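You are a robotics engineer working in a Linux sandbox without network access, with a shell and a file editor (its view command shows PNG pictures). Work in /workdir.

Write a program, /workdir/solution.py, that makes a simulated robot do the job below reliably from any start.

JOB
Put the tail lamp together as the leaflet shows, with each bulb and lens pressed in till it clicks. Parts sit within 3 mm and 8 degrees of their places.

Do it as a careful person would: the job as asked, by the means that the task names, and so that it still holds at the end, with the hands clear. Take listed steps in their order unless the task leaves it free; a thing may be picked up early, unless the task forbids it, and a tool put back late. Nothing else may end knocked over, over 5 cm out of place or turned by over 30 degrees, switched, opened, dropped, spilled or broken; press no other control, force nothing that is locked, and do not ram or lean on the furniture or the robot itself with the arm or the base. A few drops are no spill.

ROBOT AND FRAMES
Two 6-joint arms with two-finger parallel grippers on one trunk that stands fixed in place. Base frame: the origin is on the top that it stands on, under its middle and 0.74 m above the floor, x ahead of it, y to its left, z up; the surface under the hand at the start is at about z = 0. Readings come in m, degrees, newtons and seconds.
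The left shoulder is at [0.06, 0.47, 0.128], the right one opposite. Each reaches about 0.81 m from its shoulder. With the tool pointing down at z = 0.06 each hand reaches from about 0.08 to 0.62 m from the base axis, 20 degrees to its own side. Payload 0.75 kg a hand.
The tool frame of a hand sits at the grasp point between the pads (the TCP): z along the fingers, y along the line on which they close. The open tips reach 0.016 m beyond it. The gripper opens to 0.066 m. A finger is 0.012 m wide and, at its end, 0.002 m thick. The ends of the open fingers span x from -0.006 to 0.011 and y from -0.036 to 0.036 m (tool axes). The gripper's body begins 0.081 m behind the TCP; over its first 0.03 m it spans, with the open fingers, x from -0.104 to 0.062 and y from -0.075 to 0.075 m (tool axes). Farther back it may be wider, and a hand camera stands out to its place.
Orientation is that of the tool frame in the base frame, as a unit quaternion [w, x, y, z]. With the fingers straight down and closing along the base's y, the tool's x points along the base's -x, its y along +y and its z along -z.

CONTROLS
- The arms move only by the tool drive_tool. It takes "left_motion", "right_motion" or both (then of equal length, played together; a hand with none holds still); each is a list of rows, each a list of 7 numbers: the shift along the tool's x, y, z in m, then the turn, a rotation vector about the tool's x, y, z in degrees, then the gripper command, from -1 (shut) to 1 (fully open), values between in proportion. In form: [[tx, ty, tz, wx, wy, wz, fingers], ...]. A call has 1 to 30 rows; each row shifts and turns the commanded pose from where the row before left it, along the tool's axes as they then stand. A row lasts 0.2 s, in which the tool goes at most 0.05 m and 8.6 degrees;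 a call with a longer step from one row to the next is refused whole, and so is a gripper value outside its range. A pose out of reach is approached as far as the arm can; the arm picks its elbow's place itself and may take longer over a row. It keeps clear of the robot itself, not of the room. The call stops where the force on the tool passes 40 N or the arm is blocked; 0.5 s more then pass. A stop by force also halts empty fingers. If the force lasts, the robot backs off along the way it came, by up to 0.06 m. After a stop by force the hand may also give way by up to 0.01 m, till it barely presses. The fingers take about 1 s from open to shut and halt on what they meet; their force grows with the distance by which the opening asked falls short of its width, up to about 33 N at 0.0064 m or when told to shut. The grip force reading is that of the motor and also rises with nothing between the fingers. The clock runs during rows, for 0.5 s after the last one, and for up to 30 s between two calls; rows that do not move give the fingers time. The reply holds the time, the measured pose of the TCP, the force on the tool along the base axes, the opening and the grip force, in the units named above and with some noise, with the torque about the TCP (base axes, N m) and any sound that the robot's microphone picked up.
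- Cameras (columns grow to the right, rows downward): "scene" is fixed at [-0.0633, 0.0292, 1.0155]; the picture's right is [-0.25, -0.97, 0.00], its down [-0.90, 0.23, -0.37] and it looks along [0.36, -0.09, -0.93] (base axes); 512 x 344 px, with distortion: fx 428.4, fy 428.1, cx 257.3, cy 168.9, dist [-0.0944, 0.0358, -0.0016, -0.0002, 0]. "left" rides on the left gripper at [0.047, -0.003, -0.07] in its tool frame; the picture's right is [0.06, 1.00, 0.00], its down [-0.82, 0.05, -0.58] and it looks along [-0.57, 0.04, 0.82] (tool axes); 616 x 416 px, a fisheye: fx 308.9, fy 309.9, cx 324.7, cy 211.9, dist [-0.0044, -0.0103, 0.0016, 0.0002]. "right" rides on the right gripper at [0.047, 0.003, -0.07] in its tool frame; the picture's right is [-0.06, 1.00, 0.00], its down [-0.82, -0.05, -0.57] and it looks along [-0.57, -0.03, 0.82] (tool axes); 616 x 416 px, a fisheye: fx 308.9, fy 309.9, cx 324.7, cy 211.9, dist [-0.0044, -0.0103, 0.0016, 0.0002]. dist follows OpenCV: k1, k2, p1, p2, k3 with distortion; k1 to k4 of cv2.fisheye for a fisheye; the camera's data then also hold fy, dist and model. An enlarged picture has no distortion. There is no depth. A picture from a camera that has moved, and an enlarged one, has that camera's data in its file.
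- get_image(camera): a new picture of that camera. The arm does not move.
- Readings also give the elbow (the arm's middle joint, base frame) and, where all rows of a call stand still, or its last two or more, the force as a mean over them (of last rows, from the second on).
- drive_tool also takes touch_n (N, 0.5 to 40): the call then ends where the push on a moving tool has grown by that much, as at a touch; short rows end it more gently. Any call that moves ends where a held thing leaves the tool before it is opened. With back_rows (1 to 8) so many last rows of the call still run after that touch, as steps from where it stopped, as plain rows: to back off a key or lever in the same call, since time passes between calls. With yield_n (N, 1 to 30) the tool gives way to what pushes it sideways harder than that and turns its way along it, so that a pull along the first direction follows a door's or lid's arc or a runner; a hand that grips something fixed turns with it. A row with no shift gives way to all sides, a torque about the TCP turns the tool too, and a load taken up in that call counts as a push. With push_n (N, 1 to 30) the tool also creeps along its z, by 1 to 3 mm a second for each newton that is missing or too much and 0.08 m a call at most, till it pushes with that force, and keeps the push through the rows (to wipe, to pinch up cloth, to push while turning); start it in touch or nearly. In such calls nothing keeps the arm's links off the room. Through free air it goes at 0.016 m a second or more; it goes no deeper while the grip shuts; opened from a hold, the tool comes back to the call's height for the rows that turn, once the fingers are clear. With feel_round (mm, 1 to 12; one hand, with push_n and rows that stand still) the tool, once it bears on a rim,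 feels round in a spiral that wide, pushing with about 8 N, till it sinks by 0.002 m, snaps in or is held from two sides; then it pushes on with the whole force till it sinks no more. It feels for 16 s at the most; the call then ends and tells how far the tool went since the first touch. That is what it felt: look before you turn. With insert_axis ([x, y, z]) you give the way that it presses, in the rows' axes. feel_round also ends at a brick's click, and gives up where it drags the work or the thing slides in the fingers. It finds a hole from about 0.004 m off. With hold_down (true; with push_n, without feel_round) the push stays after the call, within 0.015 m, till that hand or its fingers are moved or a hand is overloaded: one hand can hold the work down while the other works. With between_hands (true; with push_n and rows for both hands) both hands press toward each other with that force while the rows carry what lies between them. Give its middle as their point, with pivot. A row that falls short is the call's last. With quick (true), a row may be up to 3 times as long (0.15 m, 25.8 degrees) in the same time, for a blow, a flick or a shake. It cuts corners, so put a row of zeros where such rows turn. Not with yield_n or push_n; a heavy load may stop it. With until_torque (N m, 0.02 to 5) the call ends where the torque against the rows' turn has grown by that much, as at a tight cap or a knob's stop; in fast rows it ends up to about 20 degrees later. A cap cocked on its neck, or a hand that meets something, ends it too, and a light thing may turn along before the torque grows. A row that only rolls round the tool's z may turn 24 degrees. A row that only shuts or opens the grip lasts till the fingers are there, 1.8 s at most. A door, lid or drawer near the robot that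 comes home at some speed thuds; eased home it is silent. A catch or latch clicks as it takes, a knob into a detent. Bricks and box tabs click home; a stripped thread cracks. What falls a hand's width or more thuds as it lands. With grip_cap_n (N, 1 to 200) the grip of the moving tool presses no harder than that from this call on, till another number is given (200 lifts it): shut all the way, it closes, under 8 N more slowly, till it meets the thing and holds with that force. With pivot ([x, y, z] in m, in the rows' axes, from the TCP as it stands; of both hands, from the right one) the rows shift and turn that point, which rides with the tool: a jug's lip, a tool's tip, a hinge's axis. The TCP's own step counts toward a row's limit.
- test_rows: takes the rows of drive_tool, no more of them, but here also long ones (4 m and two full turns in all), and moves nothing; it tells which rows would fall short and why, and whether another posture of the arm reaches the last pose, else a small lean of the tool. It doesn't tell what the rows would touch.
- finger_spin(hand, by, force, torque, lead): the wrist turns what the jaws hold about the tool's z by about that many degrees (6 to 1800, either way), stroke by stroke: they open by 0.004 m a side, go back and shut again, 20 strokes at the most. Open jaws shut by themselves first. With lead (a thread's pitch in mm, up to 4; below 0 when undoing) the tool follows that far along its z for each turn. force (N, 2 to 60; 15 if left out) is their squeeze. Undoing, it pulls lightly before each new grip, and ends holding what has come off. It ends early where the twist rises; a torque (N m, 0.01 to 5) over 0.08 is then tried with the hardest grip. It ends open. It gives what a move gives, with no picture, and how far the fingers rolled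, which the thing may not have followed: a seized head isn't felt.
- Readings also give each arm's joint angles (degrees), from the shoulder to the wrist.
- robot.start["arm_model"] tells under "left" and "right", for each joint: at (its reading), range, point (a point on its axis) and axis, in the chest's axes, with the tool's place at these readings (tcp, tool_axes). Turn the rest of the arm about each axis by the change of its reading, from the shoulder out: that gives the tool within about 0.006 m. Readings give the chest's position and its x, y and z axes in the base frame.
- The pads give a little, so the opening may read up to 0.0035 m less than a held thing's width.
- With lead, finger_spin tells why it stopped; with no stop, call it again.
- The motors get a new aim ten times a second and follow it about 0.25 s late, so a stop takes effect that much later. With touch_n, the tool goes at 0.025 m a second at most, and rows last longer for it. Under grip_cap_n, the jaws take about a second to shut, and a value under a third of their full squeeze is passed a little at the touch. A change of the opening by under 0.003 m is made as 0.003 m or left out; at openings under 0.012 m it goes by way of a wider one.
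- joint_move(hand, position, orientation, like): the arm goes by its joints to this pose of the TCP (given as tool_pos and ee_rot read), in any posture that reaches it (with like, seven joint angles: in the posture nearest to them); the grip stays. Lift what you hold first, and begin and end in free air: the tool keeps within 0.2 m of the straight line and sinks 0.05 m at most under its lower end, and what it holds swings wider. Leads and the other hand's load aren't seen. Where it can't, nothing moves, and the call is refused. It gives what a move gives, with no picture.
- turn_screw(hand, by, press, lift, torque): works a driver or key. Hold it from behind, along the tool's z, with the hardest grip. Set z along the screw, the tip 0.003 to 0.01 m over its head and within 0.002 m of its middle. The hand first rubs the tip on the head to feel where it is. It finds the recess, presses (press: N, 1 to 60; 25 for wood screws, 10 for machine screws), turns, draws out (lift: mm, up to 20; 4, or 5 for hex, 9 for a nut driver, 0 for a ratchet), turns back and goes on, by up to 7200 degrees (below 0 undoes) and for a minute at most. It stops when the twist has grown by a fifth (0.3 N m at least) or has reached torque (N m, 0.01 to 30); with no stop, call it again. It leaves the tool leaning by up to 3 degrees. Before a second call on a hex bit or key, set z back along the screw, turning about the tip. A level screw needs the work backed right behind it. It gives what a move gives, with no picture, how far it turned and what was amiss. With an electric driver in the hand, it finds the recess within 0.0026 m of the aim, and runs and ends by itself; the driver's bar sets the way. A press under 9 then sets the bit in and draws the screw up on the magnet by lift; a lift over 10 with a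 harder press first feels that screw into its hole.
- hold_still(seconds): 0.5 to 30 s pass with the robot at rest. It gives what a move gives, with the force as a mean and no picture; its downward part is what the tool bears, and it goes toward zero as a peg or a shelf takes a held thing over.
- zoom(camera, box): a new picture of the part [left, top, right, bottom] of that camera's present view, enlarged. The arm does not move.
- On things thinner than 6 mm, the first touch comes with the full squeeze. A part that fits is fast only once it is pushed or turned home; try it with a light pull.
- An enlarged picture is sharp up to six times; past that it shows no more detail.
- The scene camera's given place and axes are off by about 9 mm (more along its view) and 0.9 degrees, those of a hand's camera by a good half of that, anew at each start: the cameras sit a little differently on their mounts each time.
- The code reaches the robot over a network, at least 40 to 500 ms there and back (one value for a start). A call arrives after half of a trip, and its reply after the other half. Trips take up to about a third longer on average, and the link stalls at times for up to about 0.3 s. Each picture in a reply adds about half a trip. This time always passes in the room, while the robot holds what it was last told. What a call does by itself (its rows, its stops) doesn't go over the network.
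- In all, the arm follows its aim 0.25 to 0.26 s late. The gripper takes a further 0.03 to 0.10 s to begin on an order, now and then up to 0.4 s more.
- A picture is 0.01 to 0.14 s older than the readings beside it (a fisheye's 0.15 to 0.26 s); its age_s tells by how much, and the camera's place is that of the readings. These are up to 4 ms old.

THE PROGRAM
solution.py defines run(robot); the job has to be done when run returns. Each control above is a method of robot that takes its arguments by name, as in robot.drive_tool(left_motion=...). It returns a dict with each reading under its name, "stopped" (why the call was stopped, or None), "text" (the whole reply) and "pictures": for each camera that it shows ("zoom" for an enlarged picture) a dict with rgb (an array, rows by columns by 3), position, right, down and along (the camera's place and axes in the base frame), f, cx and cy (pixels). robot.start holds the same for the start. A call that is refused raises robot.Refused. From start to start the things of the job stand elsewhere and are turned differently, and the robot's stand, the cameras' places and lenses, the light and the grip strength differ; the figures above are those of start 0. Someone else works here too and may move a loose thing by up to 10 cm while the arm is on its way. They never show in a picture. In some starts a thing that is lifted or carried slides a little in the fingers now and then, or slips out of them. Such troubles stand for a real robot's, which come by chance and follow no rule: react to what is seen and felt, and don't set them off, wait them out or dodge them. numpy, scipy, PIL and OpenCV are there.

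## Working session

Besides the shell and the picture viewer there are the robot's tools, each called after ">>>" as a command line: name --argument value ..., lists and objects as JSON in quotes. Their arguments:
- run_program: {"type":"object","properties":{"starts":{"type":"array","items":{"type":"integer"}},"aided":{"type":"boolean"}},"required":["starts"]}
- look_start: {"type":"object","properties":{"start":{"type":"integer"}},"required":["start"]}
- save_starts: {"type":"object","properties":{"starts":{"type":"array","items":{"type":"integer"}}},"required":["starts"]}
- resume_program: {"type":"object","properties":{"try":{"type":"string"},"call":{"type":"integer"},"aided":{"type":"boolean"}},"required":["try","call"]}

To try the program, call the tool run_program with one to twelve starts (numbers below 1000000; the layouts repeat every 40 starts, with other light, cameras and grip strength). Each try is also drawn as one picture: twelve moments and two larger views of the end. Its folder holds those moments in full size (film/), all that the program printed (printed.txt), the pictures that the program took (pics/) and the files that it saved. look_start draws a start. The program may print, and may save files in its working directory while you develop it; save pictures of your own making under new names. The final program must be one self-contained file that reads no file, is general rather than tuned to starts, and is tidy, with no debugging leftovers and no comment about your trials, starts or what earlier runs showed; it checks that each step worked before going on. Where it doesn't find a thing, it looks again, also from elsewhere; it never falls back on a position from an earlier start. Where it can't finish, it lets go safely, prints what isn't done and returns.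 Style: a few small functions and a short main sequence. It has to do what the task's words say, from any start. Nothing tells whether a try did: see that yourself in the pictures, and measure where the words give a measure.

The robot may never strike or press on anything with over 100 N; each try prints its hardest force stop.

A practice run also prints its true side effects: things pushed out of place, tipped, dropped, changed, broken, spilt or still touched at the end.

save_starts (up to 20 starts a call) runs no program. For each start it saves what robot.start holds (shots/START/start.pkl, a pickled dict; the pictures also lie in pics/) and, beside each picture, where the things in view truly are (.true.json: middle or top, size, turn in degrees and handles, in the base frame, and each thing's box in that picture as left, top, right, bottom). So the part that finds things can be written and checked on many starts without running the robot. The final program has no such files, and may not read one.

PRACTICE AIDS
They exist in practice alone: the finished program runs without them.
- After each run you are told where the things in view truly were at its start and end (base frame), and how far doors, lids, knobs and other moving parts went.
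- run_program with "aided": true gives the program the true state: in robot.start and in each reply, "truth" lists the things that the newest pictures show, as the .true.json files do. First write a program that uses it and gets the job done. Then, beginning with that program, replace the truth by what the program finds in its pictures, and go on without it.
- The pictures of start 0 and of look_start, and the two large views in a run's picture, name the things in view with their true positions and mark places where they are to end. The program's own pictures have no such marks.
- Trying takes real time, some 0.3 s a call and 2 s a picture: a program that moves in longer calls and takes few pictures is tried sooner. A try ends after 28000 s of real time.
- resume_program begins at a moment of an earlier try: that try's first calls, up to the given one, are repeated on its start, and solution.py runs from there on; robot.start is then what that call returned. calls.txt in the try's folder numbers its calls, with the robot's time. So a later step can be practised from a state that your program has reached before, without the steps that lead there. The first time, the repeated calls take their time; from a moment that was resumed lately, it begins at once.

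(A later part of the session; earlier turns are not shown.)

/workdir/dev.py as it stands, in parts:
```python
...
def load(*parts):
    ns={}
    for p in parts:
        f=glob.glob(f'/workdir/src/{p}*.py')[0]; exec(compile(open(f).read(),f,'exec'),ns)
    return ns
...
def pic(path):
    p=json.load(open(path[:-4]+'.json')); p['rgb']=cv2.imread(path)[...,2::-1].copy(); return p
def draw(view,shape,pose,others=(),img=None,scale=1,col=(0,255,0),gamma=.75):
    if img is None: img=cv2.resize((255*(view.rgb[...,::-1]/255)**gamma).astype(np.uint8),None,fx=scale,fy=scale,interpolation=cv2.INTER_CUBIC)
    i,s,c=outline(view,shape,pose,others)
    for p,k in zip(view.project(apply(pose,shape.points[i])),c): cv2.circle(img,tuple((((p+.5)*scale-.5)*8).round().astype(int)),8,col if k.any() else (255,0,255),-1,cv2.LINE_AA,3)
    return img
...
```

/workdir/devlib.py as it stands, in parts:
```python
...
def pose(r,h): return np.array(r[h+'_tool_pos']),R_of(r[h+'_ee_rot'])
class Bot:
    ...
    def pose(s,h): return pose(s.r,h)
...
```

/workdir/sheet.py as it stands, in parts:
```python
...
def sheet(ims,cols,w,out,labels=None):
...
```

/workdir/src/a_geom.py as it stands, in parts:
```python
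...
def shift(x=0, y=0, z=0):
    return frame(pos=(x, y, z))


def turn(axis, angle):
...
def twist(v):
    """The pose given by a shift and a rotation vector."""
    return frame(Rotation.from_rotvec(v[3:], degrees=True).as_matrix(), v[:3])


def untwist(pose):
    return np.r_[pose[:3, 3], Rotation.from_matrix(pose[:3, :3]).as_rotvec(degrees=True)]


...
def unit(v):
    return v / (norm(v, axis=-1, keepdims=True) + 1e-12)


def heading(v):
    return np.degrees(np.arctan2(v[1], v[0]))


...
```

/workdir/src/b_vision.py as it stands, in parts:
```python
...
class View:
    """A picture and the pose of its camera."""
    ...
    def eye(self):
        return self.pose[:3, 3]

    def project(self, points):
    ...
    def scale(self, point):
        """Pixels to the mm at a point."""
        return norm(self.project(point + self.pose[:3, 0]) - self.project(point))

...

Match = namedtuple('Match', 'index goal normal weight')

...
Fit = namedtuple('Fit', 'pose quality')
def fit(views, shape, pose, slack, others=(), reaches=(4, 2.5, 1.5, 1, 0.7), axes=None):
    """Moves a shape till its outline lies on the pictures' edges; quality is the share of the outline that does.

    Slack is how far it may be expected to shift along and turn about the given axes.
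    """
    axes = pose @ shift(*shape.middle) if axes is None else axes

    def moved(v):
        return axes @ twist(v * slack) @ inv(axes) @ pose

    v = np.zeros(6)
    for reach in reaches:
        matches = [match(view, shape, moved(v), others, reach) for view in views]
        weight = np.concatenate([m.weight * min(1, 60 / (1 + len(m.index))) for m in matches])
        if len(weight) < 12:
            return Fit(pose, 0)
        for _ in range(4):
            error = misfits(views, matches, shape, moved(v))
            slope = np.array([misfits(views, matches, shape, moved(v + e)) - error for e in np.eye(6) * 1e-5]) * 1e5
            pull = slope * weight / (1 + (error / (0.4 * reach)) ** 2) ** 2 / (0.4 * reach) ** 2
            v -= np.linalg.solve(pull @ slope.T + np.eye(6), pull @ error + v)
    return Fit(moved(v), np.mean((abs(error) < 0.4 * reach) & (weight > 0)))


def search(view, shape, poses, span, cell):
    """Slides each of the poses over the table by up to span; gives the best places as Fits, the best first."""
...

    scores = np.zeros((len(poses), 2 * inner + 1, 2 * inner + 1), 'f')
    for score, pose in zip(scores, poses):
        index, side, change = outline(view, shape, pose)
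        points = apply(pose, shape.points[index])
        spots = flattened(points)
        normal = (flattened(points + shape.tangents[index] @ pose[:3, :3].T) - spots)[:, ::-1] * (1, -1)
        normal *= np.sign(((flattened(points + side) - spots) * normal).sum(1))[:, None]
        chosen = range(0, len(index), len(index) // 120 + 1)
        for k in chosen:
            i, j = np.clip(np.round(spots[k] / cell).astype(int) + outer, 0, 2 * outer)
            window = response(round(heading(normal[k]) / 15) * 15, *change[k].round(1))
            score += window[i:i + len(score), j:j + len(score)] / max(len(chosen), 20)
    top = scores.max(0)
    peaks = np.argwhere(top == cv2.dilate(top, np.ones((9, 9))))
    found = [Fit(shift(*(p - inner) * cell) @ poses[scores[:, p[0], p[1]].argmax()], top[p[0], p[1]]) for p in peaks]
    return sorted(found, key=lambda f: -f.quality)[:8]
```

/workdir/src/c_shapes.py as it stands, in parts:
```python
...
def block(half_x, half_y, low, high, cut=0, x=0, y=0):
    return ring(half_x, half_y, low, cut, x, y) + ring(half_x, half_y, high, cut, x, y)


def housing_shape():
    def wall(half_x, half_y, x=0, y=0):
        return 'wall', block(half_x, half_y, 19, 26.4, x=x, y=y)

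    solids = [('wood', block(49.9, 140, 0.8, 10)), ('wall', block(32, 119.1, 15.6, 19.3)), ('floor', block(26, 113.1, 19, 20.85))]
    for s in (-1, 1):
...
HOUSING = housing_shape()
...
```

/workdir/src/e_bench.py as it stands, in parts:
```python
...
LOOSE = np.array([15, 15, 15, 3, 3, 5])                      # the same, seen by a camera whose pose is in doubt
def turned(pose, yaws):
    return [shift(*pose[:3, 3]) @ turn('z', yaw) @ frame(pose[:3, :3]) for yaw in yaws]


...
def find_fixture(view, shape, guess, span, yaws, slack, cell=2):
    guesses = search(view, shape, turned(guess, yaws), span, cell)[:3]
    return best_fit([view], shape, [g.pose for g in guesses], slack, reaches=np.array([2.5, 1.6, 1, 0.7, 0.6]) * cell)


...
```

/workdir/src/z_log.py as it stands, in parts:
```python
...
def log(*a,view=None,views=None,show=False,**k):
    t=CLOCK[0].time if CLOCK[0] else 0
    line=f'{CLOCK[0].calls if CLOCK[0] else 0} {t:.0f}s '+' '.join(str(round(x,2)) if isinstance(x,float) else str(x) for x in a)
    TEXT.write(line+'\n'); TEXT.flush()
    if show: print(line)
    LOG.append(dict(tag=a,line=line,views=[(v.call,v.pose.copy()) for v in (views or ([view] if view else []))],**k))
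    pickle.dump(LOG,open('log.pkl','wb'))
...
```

```bash
cd /workdir; for s in 0 1 3 7; do echo == $s; grep -v -E "^[0-9]+ [0-9]+s (told|tile|part)" runs/012_start$s/log.txt | cut -c1-260; done; grep told runs/012_start0/log.txt | head -5; ls runs/012_start0/pics | head -80 | tr '\n' ' '
```

```text
== 0
0 0s truth
3 4s mount left 0.93 [-1.6  0.3  2.2 -0.3  0.1  0.4]
6 9s mount right 0.92 [-0.9 -1.9  1.6 -0.2 -0.2  0.2]
13 9s scene housing 0.5 [310.   25.5  -5.3  -0.1   1.   -0.4]
14 9s scene leaflet 0.5 [640.5  -7.    0.2  -0.    0.1   0.8]
16 21s housing left 0.65 [13.2  6.6  3.   2.  -2.9 -1.3]
18 27s housing left 0.66 [-0.3  0.3  2.9 -0.4 -0.2 -0.2]
20 35s housing left 0.82 [ 0.3 -4.9  4.6 -1.2 -0.1 -0.3]
23 46s housing left 0.76 [-0.4  0.2  1.3  0.2  0.1  0.1]
25 52s housing left 0.81 [-0.5  1.6  0.9  0.3  0.2 -0.1]
28 62s housing right 0.77 [11.2  8.3 -0.3 -0.4 -1.5  1.8]
30 68s housing right 0.69 [-2.   0.1 -0.2 -0.   0.1  0.1]
32 76s housing right 0.82 [ 0.3 -0.9  0.7  0.2  0.2  0. ]
35 87s housing right 0.78 [-0.9  0.   0.2 -0.2  0.3 -0.2]
37 93s housing right 0.84 [ 0.2 -0.   1.  -0.3  0.3 -0.2]
38 100s calibrated [ -1.1  -0.2   0.2   2.2  -0.6   0.7   0.1   0.2   0.1   0.    0.1  -0.   -1.   -0.2   0.2   1.5   0.2   0.2   0.5  -0.1   0.2   0.1   0.1   0.  319.2  28.5  -0.2] [0.9 0.5 1.9 1.  0.8 0.5]
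38 100s H [319.2  28.5   0.    0.    0.   -0.2]
== 1
0 0s truth
3 3s mount left 0.93 [-0.2 -1.  -2.9 -0.   0.1  0.2]
6 8s mount right 0.89 [ 0.8 -2.6  3.7 -0.   0.   0.1]
13 8s scene housing 0.52 [316.3  29.2   5.   -0.3   0.5   0.6]
14 8s scene leaflet 0.65 [549.2  26.3   0.5   0.3   0.2  -4.5]
16 14s housing left 0.59 [16.5 12.2 -5.9  2.2 -3.1 -1.8]
18 20s housing left 0.64 [-3.3  1.2 -4.8  1.2 -0.   0.2]
20 27s housing left 0.8 [-1.7  4.1 -3.6  1.5 -0.   0.6]
23 37s housing left 0.76 [ 0.7 -2.3  0.5  0.1 -0.   0.2]
25 42s housing left 0.83 [ 0.8 -2.2  0.3  0.5 -0.2 -0.1]
28 51s housing right 0.74 [ 9.2 12.4  2.   0.8 -0.8 -0.8]
30 57s housing right 0.77 [-5.2 -1.2 -1.5 -0.1  0.3 -0. ]
32 64s housing right 0.82 [ 0.8 -1.1  0.3  0.1  0.4  0. ]
35 75s housing right 0.82 [-1.4  0.7  0.1 -0.2  0.4 -0.1]
37 80s housing right 0.87 [ 1.  -0.3  1.7 -0.3  0.2 -0.3]
38 86s calibrated [ -1.1  -0.1  -0.7   4.1  -0.2  -0.6  -0.   -0.6   0.2  -0.2  -0.2   0.   -0.9   0.4  -0.5   0.4   1.   -2.3   0.7  -0.3   0.1   0.2   0.2  -0.1 319.6  27.4  -0.2] [1.  1.3 1.4 1.7 1.  1.1]
38 86s H [319.6  27.4   0.    0.    0.   -0.2]
== 3
0 0s truth
3 3s mount left 0.99 [-1.9 -0.1 15.2  0.1 -0.  -0.2]
6 8s mount right 0.94 [-0.5  5.5  8.8 -0.1 -0.1  0. ]
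13 8s scene housing 0.49 [274.8 -31.7  -1.4  -0.3   0.   -1. ]
14 8s scene leaflet 0.32 [541.3 -15.1  -0.2  -0.    0.1  -5.3]
16 16s housing left 0.81 [-19.7  13.7   1.   -0.5   2.8   2.2]
18 21s housing left 0.73 [-2.1 -3.3  1.3 -0.3  0.9  0.2]
20 29s housing left 0.85 [-2.1  0.5  0.3 -0.5  0.4 -0.1]
23 38s housing left 0.81 [-0.7 -0.7  0.7 -0.2 -0.1 -0.1]
25 44s housing left 0.83 [ 0.6  0.3 -0.1  0.   0.2  0. ]
28 53s housing right 0.73 [ 3.  -8.5 -3.1 -1.2 -2.7 -0.8]
30 58s housing right 0.67 [ 1.2  4.7  0.8  0.4  0.6 -0.3]
32 66s housing right 0.82 [-0.6 -2.3  0.4  0.3  0.1  0.2]
35 76s housing right 0.75 [-1.4 -1.  -0.1 -0.1 -0.1  0.1]
37 82s housing right 0.75 [ 0.7 -0.7  1.1 -0.5  0.   0.2]
38 87s calibrated [  0.9   0.3  -0.3  -3.3  -0.5  -1.    1.4  -0.    0.1   0.1   0.4   0.   -0.9  -0.3  -0.4   2.3   0.4  -0.7   1.3   0.6  -0.1  -0.2   0.3  -0.  267.3 -17.5  -0.2] [0.8 0.8 0.8 0.8 0.7 0.3]
38 87s H [267.3 -17.5   0.    0.    0.   -0.2]
== 7
0 0s truth
3 4s mount left 0.99 [ 5.  -1.8 -8.2  0.1  0.3 -0. ]
6 8s mount right 0.89 [ 2.  -2.8 -0.1  0.   0.1  0.2]
13 8s scene housing 0.51 [269.4 -18.7  13.7  -0.3  -2.1   0.1]
14 8s scene leaflet 0.84 [526.6 -32.1   1.1   0.1   0.2   3.5]
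16 16s housing left 0.44 [-8.9 19.   0.1 -1.   1.3 -2.9]
18 22s housing left 0.56 [-0.8 40.5  3.8  0.7  0.7 -0.5]
20 30s housing left 0.63 [ -6.2 -49.1  -3.3  -1.2   0.1  -1.4]
23 40s housing left 0.41 [-28.5 -15.2  -2.9  -1.    2.4   0.5]
25 44s housing left 0.63 [ 1.8 37.9 -2.3 -0.1 -1.2 -0.4]
28 54s housing right 0.77 [  0.6 -23.7  -3.    0.3   1.7   1.5]
30 59s housing right 0.63 [11.1 14.4  5.5  1.1  2.   0.5]
32 67s housing right 0.79 [ 2.  -4.8 -3.4  0.8 -0.8 -0.1]
35 76s housing right 0.74 [ 1.2 -3.   2.   1.8 -0.8  0.5]
37 82s housing right 0.8 [-3.8  0.   0.3 -0.2 -0.1  0.1]
38 88s calibrated [  2.3   2.2   0.7   0.7  -1.9   2.6 -24.1  -0.5   0.1   0.2  -0.7  -0.2   3.3   0.4  -0.6  -2.1  -0.2  -0.1   0.3   0.1  -1.2  -0.1   0.3  -0.  247.4 -12.2   0.3] [ 2.7 24.4  4.9  1.4  5.   1.5]
38 88s H [247.4 -12.2   0.    0.    0.    0.3]
000_left.json 000_left.png 000_right.json 000_right.png 000_scene.json 000_scene.png 003_zoom.json 003_zoom.png 007_zoom.json 007_zoom.png 008_zoom.json 008_zoom.png 009_zoom.json 009_zoom.png 010_zoom.json 010_zoom.png 012_zoom.json 012_zoom.png 013_zoom.json 013_zoom.png 014_zoom.json 014_zoom.png 015_zoom.json 015_zoom.png 016_zoom.json 016_zoom.png 019_zoom.json 019_zoom.png 022_zoom.json 022_zoom.png 025_zoom.json 025_zoom.png 029_zoom.json 029_zoom.png 032_zoom.json 032_zoom.png 036_zoom.json 036_zoom.png 039_zoom.json 039_zoom.png 042_zoom.json 042_zoom.png 046_zoom.json 046_zoom.png 049_zoom.json 049_zoom.png 053_zoom.json 053_zoom.png 056_zoom.json 056_zoom.png 058_zoom.json 058_zoom.png 061_zoom.json 061_zoom.png 063_zoom.json 063_zoom.png 066_zoom.json 066_zoom.png 068_zoom.json 068_zoom.png 071_zoom.json 071_zoom.png 075_zoom.json 075_zoom.png 077_zoom.json 077_zoom.png 079_zoom.json 079_zoom.png 082_zoom.json 082_zoom.png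 084_zoom.json 084_zoom.png 086_zoom.json 086_zoom.png 
```

```bash
cd /workdir; head -22 runs/012_start7/calls.txt | cut -c1-150; ls runs/012_start7/pics/*.png | wc -l; grep -c zoom runs/012_start7/calls.txt; cat sheet.py; python3 -c "
import pickle
L=pickle.load(open('runs/012_start7/log.pkl','rb'))
print(L[0]['data'])
"
```

```text
1 0.8 s joint_move
2 3.5 s drive_tool
3 3.6 s zoom
4 4.9 s joint_move
5 8.2 s drive_tool
6 8.3 s zoom
7 8.9 s zoom
8 9.1 s zoom
9 9.3 s zoom
10 9.6 s zoom
11 9.8 s zoom
12 10.0 s zoom
13 10.2 s zoom
14 11.8 s zoom
15 16.1 s drive_tool
16 16.3 s zoom
17 21.6 s drive_tool
18 21.7 s zoom
19 29.5 s drive_tool
20 29.6 s zoom
21 37.8 s drive_tool
22 39.5 s drive_tool
37
34
import cv2,numpy as np,sys
def sheet(ims,cols,w,out,labels=None):
    h=int(w*ims[0].shape[0]/ims[0].shape[1])
    o=[]
    for i,im in enumerate(ims):
        s=min(w/im.shape[1],h/im.shape[0])
        a=cv2.resize(im,None,fx=s,fy=s,interpolation=cv2.INTER_AREA if s<1 else cv2.INTER_CUBIC)
        b=np.zeros((h,w,3),np.uint8); b[:min(h,a.shape[0]),:min(w,a.shape[1])]=a[:h,:w]
        if labels: cv2.putText(b,str(labels[i]),(3,14),0,0.5,(0,255,255),1)
        o.append(b)
    while len(o)%cols: o.append(np.zeros_like(o[0]))
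    cv2.imwrite(out,np.vstack([np.hstack(o[i:i+cols]) for i in range(0,len(o),cols)]))
if __name__=='__main__':
    fs=sys.argv[4:]
    sheet([cv2.imread(f) for f in fs],int(sys.argv[1]),int(sys.argv[2]),sys.argv[3],[f.split('/')[-1][:-4] for f in fs])
[{'name': 'lamp reflector', 'centre': [0.38, 0.308, 0.013], 'size': [0.096, 0.043, 0.026], 'yaw': -46.0, 'tilt': 0, 'foot_top_z': [0.0, 0.026]}, {'name': 'stop bulb', 'centre': [0.124, -0.101, 0.013], 'size': [0.026, 0.026, 0.046], 'yaw': -167.0, 'tilt': 90, 'foot_top_z': [-0.005, 0.031]}, {'name': 'amber bulb', 'centre': [0.212, 0.381, 0.008], 'size': [0.015, 0.015, 0.038], 'yaw': -23.0, 'tilt': 90, 'foot_top_z': [0.0, 0.015]}, {'name': 'amber bulb', 'centre': [0.085, -0.004, 0.008], 'size': [0.015, 0.015, 0.038], 'yaw': 50.0, 'tilt': 90, 'foot_top_z': [0.0, 0.015]}, {'name': 'stop lens', 'centre': [0.242, -0.254, 0.023], 'size': [0.114, 0.058, 0.046], 'yaw': 59.0, 'tilt': 0, 'foot_top_z': [0.0, 0.046]}, {'name': 'indicator lens', 'centre': [0.24, -0.448, 0.02], 'size': [0.056, 0.058, 0.039], 'yaw': 87.0, 'tilt': 0, 'foot_top_z': [0.0, 0.039]}, {'name': 'indicator lens', 'centre': [0.006, -0.173, 0.02], 'size': [0.056, 0.058, 0.039], 'yaw': -63.0, 'tilt': 0, 'foot_top_z': [0.0, 0.039]}, {'name': 'leaflet', 'centre': [0.507, -0.04, 0.133], 'size': [0.42, 0.193, 0.265], 'yaw': -87.0, 'tilt': 0, 'foot_top_z': [0.0, 0.265]}]
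```

```bash
cd /workdir; cat >> dev.py <<'EOF'
def entries(run):
    run=run if run.startswith('/') else '/workdir/runs/'+run
    calls=[int(l.split()[0]) for l in open(run+'/calls.txt') if l.split()[-1]=='zoom']
    files=dict(zip(calls,sorted(glob.glob(run+'/pics/*_zoom.png'))))
    L=pickle.load(open(run+'/log.pkl','rb'))
    for e in L: e['files']=[files.get(c) for c,_ in e['views']]
    return L
def views_of(e): return [View(pic(f),p.copy()) for f,(_,p) in zip(e['files'],e['views'])]
EOF
cat > t10.py <<'EOF'
import os; os.environ['PARTS']='a b c d e'
from dev import *
L=entries('012_start7'); ims=[];lab=[]
for e in L:
    if e['tag'][0] in('housing','scene housing'):
        v=views_of(e)[0]; ims.append(draw(v,HOUSING,e['pose'])); lab.append(e['line'][:30])
print(ims[0].shape,ims[1].shape)
sheet(ims,4,480,'v/a.png',lab)
EOF
python3 t10.py
```

```text
(346, 512, 3) (616, 616, 3)
```

View /workdir/v/a.png

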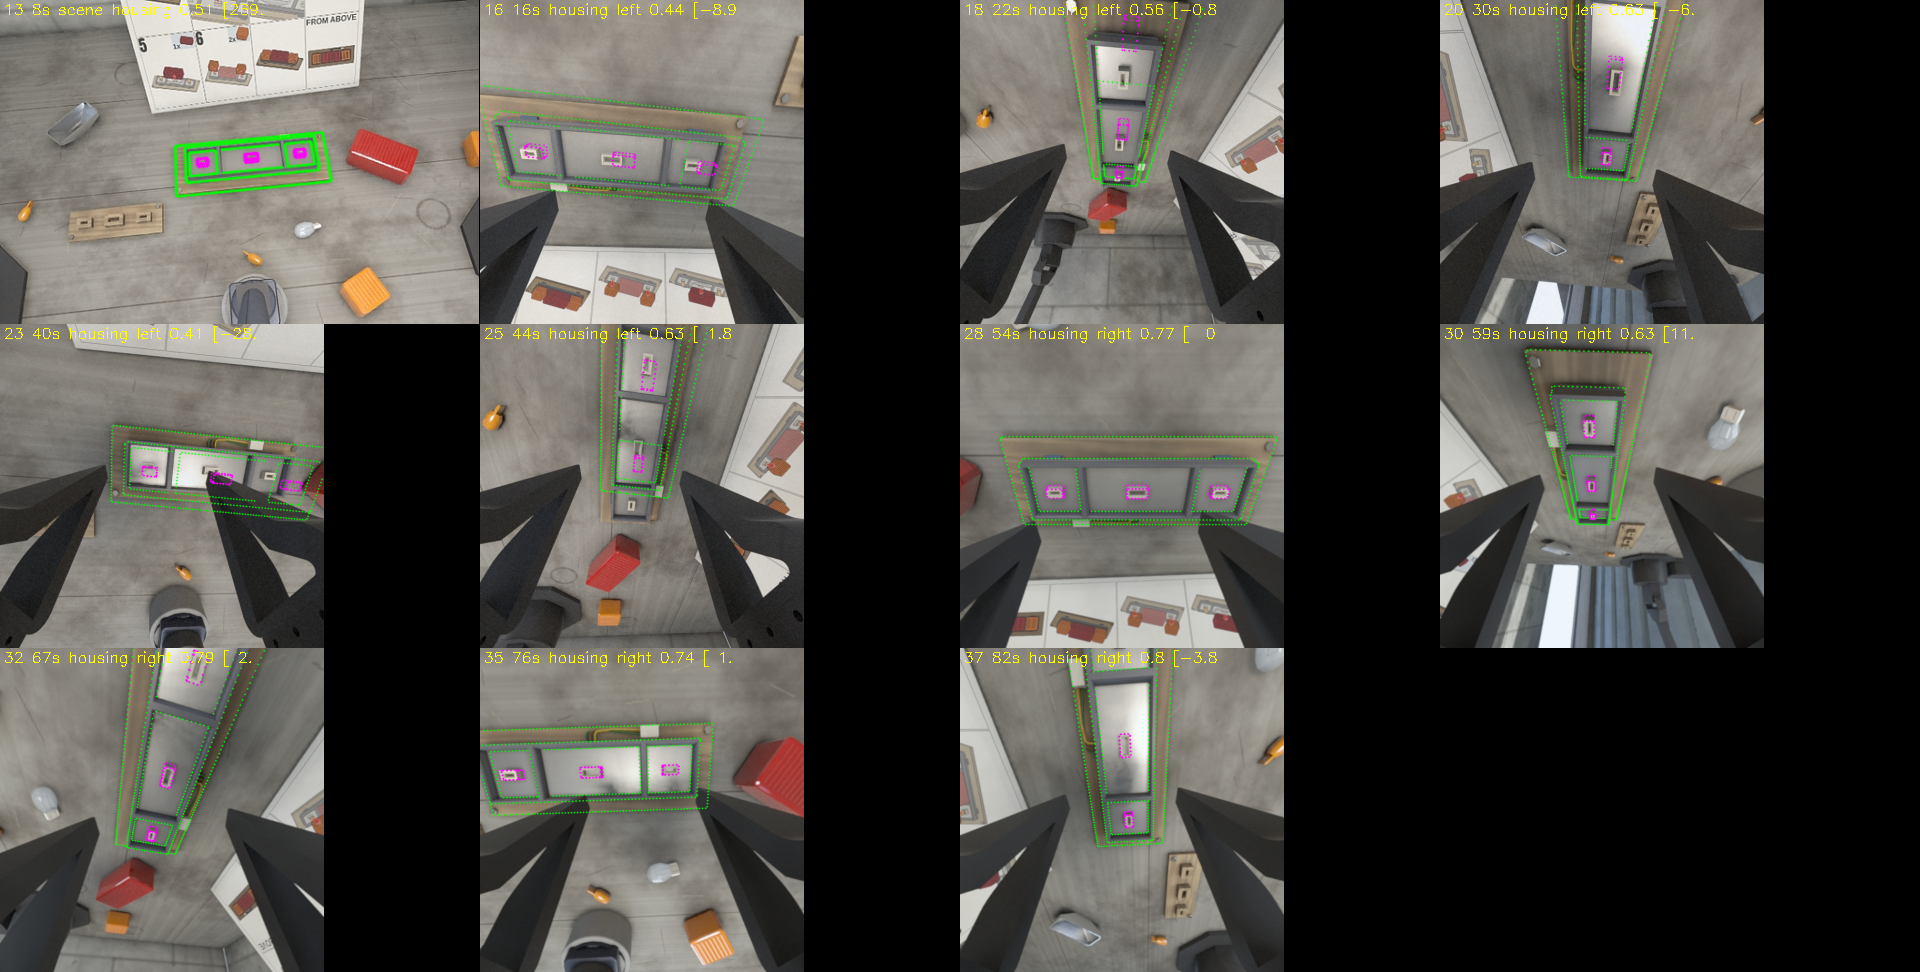

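```bash
cd /workdir; cat > t11.py <<'EOF'
import os; os.environ['PARTS']='a b c d e'
from dev import *
for kind,out in (('bulb','a'),('lens','b'),('reflector','c')):
  ims=[];lab=[]
  for s in (0,1,3,7):
    for e in entries(f'012_start{s}'):
        if e['tag'][0]=='part' and kind in e['tag'][1]:
            for k,v in enumerate(views_of(e)):
                p=np.array(e['truth']['centre'])*1000; c=v.project(p); r=v.scale(p)*(e['truth']['size'][0]*600+22)
                M=np.array([[150/r,0,150-c[0]*150/r],[0,150/r,150-c[1]*150/r]])
                ims.append(cv2.warpAffine(v.rgb[...,::-1].astype(np.uint8),M,(300,300),flags=cv2.INTER_CUBIC)); lab.append(f"{s} {e['tag'][1][:6]} {e['truth']['yaw']} {e['truth']['tilt']}")
  sheet(ims,6 if kind!='reflector' else 4,300,f'v/{out}.png',lab)
EOF
python3 t11.py
```

```text
(no output)
```

View /workdir/v/a.png

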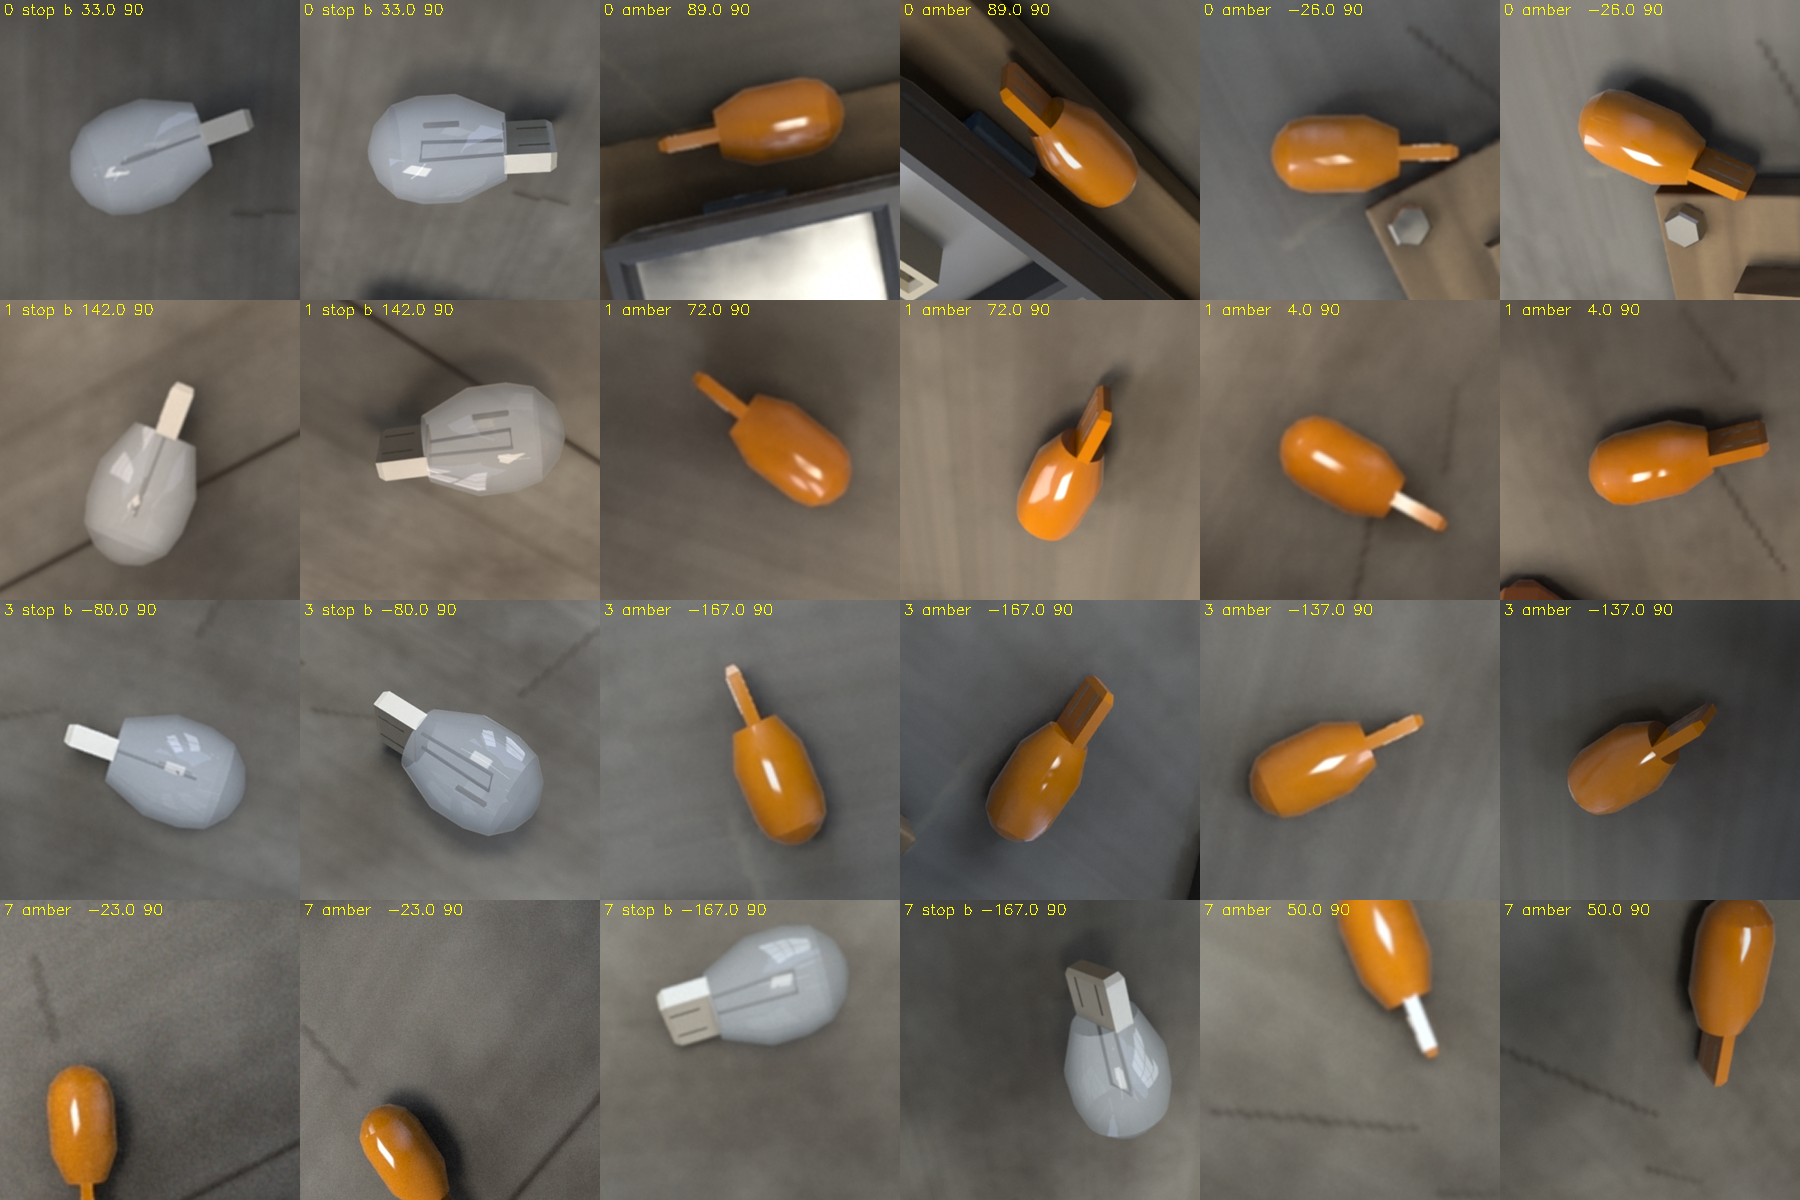

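View /workdir/v/b.png

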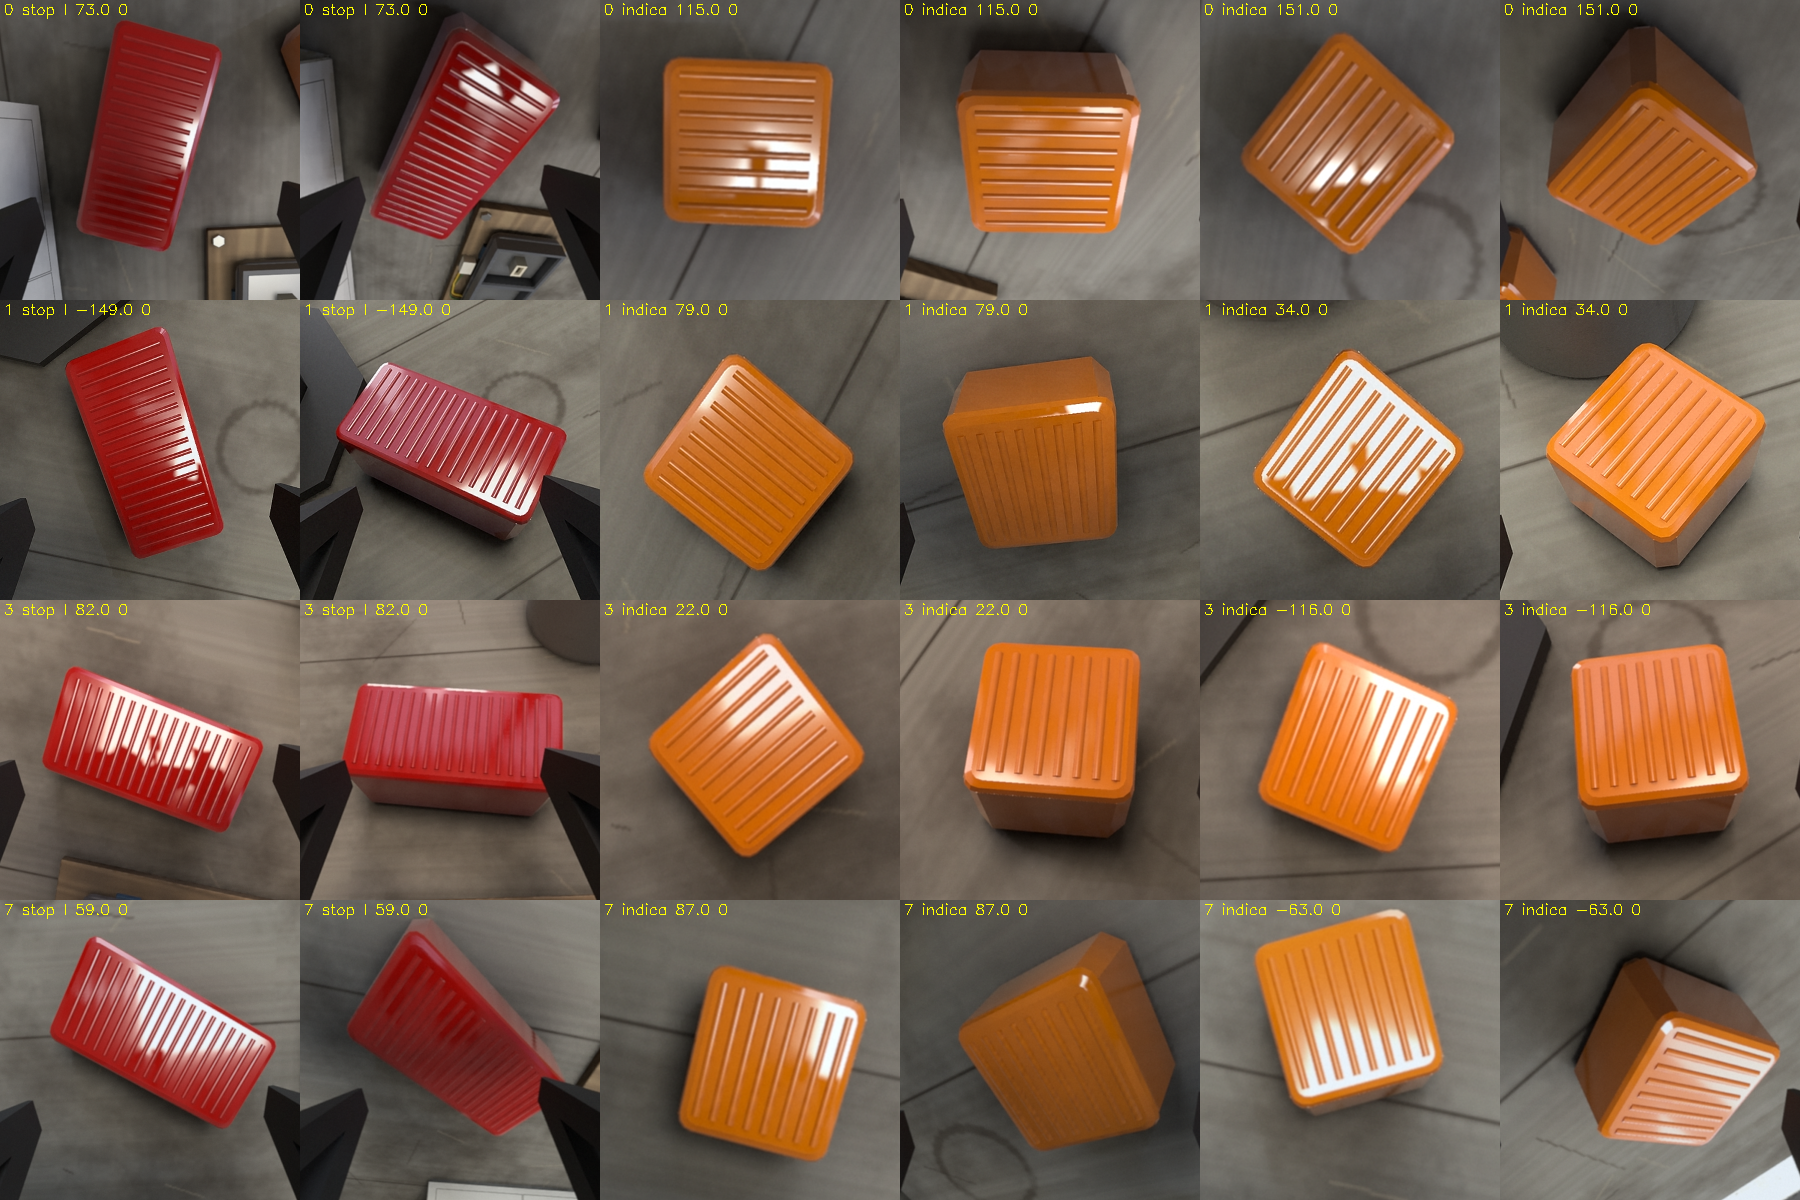

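View /workdir/v/c.png

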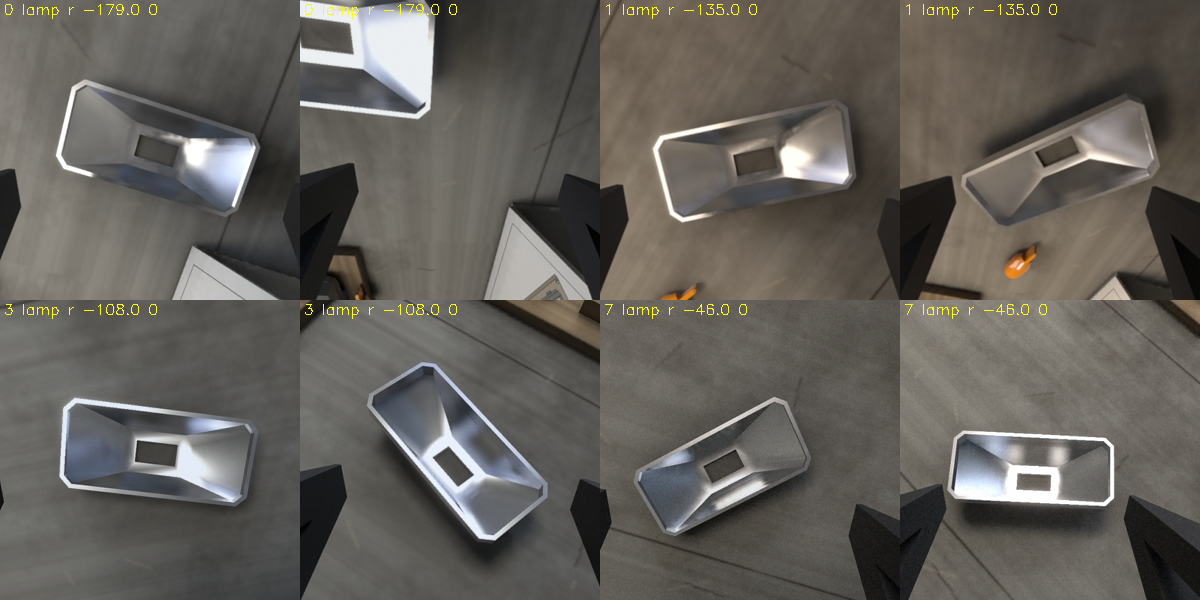

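```bash
cd /workdir; python3 - <<'EOF'
import re
s=open('src/b_vision.py').read()
s=s.replace('''Match = namedtuple(''','''def shares(normals):
    """Weights that add up to 1 and make the edges of each direction count alike."""
    normals = unit(normals)
    return (normals @ inv(normals.T @ normals + np.eye(2)) * normals).sum(1) / 2


Match = namedtuple(''')
s=s.replace('''    return Fit(moved(v), np.mean((abs(error) < 0.4 * reach) & (weight > 0)))''','''    share = np.concatenate([shares(m.normal) for m in matches]) / len(views)
    return Fit(moved(v), share @ ((abs(error) < 0.4 * reach) & (weight > 0)))''')
s=s.replace('''        chosen = range(0, len(index), len(index) // 120 + 1)
        for k in chosen:
''','''        picks = np.searchsorted(np.cumsum(shares(normal)), (np.arange(100) + 0.5) / 100)
        for k, count in zip(*np.unique(picks[picks < len(index)], return_counts=True)):
''')
s=s.replace("window[i:i + len(score), j:j + len(score)] / max(len(chosen), 20)","window[i:i + len(score), j:j + len(score)] * (count / 100)")
open('src/b_vision.py','w').write(s)
s=open('src/c_shapes.py').read()
s=s.replace('''    def wall(half_x, half_y, x=0, y=0):
        return 'wall', block(half_x, half_y, 19, 26.4, x=x, y=y)

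''','')
open('src/c_shapes.py','w').write(s)
EOF
cat > t12.py <<'EOF'
import os; os.environ['PARTS']='a b c d e'
from dev import *
# first housing view of each hand: how well does the search do?
for s in (0,1,3,7):
  L=entries(f'012_start{s}'); H=twist(np.array([float(x) for x in [e for e in L if e['tag'][0]=='H'][0]['tag'][1]]))
  sc=[e for e in L if e['tag'][0]=='scene housing'][0]; v=views_of(sc)[0]; t=time.time()
  f=find_fixture(v,HOUSING,shift(280,0),150,range(-21,22,3),np.array([10,10,.5,.3,.3,6])); print(s,'scene',round(f.quality,2),untwist(inv(H)@f.pose),round(time.time()-t,1))
  G=shift(*f.pose[:2,3])@turn('z',heading(f.pose[:,0]))
  for e in L:
    if e['tag'][0]=='housing':
        v=views_of(e)[0]; t=time.time()
        gs=search(v,HOUSING,turned(G,range(-9,10,3)),50,2.5)[:3]
        fs=[fit([v],HOUSING,g.pose,LOOSE,reaches=(7,4,2.5,1.5,1,.9)) for g in gs]
        print('  ',e['tag'][1],[(round(float(g.quality),2),round(f.quality,2)) for g,f in zip(gs,fs)],untwist(inv(H)@max(fs,key=lambda f:f.quality).pose),round(time.time()-t,1))
EOF
python3 t12.py
```

```text
0 scene 0.47 [-10.8   -2.86  -0.12   0.     0.03  -0.22] 1.4
   left [(0.77, np.float64(0.74)), (0.32, np.float64(0.38)), (0.31, np.float64(0.4))] [ 2.8   2.81  0.08  1.19 -1.52 -1.86] 0.6
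   left [(0.69, np.float64(0.61)), (0.37, np.float64(0.42)), (0.33, np.float64(0.49))] [-9.48 -7.48  2.87 -0.37 -0.22 -1.79] 0.7
   left [(0.71, np.float64(0.86)), (0.34, np.float64(0.53)), (0.29, np.float64(0.55))] [-9.15 -5.34  4.59 -1.21 -0.11  0.22] 0.7
   left [(0.64, np.float64(0.79)), (0.29, np.float64(0.4)), (0.26, np.float64(0.46))] [-8.6  -5.76  1.36  0.17  0.04 -0.92] 0.8
   left [(0.79, np.float64(0.83)), (0.42, np.float64(0.56)), (0.35, np.float64(0.52))] [-8.85 -4.21  0.96  0.31  0.25 -0.93] 0.7
   right [(0.81, np.float64(0.8)), (0.33, np.float64(0.41)), (0.32, np.float64(0.44))] [ 2.75  2.73 -0.25 -0.39 -1.54  0.9 ] 0.8
   right [(0.87, np.float64(0.65)), (0.33, np.float64(0.47)), (0.29, np.float64(0.36))] [-2.17  0.08 -0.5  -0.02  0.21  0.3 ] 0.8
   right [(0.81, np.float64(0.85)), (0.38, np.float64(0.4)), (0.35, np.float64(0.47))] [ 0.74 -0.92  0.62  0.13  0.15  0.27] 0.6
   right [(0.78, np.float64(0.82)), (0.32, np.float64(0.46)), (0.24, np.float64(0.4))] [-0.59 -0.06  0.23 -0.21  0.28  0.03] 0.7
   right [(0.69, np.float64(0.83)), (0.33, np.float64(0.43)), (0.32, np.float64(0.51))] [-0.07 -0.35  0.98 -0.3   0.29 -0.17] 0.6
1 scene 0.46 [-1.28  1.99  0.06 -0.01  0.02  0.95] 1.4
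   left [(0.61, np.float64(0.74)), (0.32, np.float64(0.41)), (0.3, np.float64(0.38))] [14.26 14.9  -3.31  3.21 -3.16 -0.31] 0.8
   left [(0.6, np.float64(0.57)), (0.32, np.float64(0.33)), (0.32, np.float64(0.4))] [-9.16 -0.99 -6.32  1.42  0.03 -0.86] 0.8
   left [(0.72, np.float64(0.83)), (0.4, np.float64(0.47)), (0.34, np.float64(0.41))] [-5.7  -5.89 -3.67  1.49 -0.13 -1.61] 0.7
   left [(0.69, np.float64(0.78)), (0.33, np.float64(0.38)), (0.33, np.float64(0.49))] [-7.52 -6.08  0.46  0.06 -0.03 -0.47] 0.8
   left [(0.77, np.float64(0.84)), (0.42, np.float64(0.57)), (0.32, np.float64(0.59))] [-8.42 -6.35  0.31  0.52 -0.18 -0.76] 0.6
   right [(0.81, np.float64(0.8)), (0.33, np.float64(0.47)), (0.29, np.float64(0.54))] [ 0.77  6.44  1.98  0.75 -0.85 -1.53] 0.7
   right [(0.73, np.float64(0.76)), (0.3, np.float64(0.42)), (0.15, np.float64(0.28))] [-7.54 -3.47 -1.36 -0.09  0.27  0.03] 0.8
   right [(0.84, np.float64(0.84)), (0.39, np.float64(0.54)), (0.35, np.float64(0.48))] [ 1.01 -1.46  0.27  0.13  0.38  0.36] 0.7
   right [(0.79, np.float64(0.84)), (0.31, np.float64(0.52)), (0.27, np.float64(0.5))] [-1.09  0.4   0.06 -0.21  0.33  0.15] 0.7
   right [(0.71, np.float64(0.9)), (0.31, np.float64(0.48)), (0.3, np.float64(0.51))] [ 0.45 -0.93  1.68 -0.31  0.26 -0.17] 0.7
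3 scene 0.49 [  6.88 -14.89  -0.06  -0.17   0.01  -0.69] 1.6
   left [(0.85, np.float64(0.84)), (0.37, np.float64(0.49)), (0.33, np.float64(0.59))] [-12.    -0.15  -0.55  -0.71   2.86   1.44] 0.8
   left [(0.75, np.float64(0.63)), (0.35, np.float64(0.39)), (0.12, np.float64(0.29))] [ 6.02  0.26  0.66 -0.58  0.95  2.02] 0.8
   left [(0.76, np.float64(0.87)), (0.36, np.float64(0.5)), (0.33, np.float64(0.58))] [ 7.42  3.6   0.24 -0.51  0.43  1.7 ] 0.6
   left [(0.72, np.float64(0.85)), (0.39, np.float64(0.5)), (0.34, np.float64(0.44))] [ 7.81  2.56  0.67 -0.25 -0.1   0.96] 0.6
   left [(0.73, np.float64(0.85)), (0.36, np.float64(0.53)), (0.36, np.float64(0.49))] [ 8.19  3.72 -0.02  0.02  0.21  0.7 ] 0.5
   right [(0.76, np.float64(0.73)), (0.34, np.float64(0.46)), (0.32, np.float64(0.45))] [11.03 -4.93 -3.07 -1.17 -2.65  0.05] 0.6
   right [(0.74, np.float64(0.7)), (0.46, np.float64(0.61)), (0.15, np.float64(0.28))] [-1.69  3.47  0.8   0.41  0.48 -0.66] 0.6
   right [(0.73, np.float64(0.84)), (0.34, np.float64(0.55)), (0.31, np.float64(0.45))] [ 1.52 -1.39  0.44  0.36  0.08  0.52] 0.5
   right [(0.58, np.float64(0.76)), (0.38, np.float64(0.43)), (0.33, np.float64(0.48))] [-1.04 -0.92 -0.17 -0.02 -0.15  0.23] 0.6
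   right [(0.82, np.float64(0.79)), (0.41, np.float64(0.52)), (0.37, np.float64(0.58))] [ 0.5  -0.82  1.01 -0.45  0.04  0.19] 0.6
7 scene 0.28 [30.68 -8.96  0.03 -0.06 -0.07 -0.03] 1.4
   left [(0.84, np.float64(0.79)), (0.41, np.float64(0.49)), (0.36, np.float64(0.53))] [16.67 -0.37 -1.2   0.74  1.23 -0.97] 0.7
   left [(0.72, np.float64(0.66)), (0.37, np.float64(0.4)), (0.34, np.float64(0.54))] [15.83 -5.78 -1.14  0.18  1.57 -0.75] 0.8
   left [(0.54, np.float64(0.64)), (0.25, np.float64(0.65)), (0.24, np.float64(0.56))] [ 12.53 -52.63  -1.94  -0.09   0.06  -1.6 ] 0.6
   left [(0.43, np.float64(0.44)), (0.24, np.float64(0.37)), (0.24, np.float64(0.4))] [-9.6   1.33 -2.96 -0.44 -0.49 -2.64] 0.7
   left [(0.36, np.float64(0.49)), (0.26, np.float64(0.37)), (0.13, np.float64(0.44))] [14.77 -5.57 -3.2   1.35 -1.4  -3.35] 0.6
   right [(0.86, np.float64(0.83)), (0.29, np.float64(0.46)), (0.27, np.float64(0.44))] [ 11.53 -12.15  -3.     0.41   2.26  -3.33] 0.7
   right [(0.57, np.float64(0.49)), (0.42, np.float64(0.5)), (0.33, np.float64(0.46))] [ 11.58 -34.95   6.58  -0.47   2.83  -4.96] 0.7
   right [(0.59, np.float64(0.6)), (0.37, np.float64(0.48)), (0.32, np.float64(0.47))] [10.97  8.31 -2.81 -0.5  -0.9  -2.5 ] 0.7
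   right [(0.66, np.float64(0.81)), (0.33, np.float64(0.47)), (0.32, np.float64(0.41))] [ 0.82  0.42  3.48  2.42 -0.24 -1.74] 0.7
   right [(0.82, np.float64(0.83)), (0.4, np.float64(0.58)), (0.38, np.float64(0.45))] [-4.38 -0.06  0.28 -0.26 -0.07 -0.12] 0.7
```

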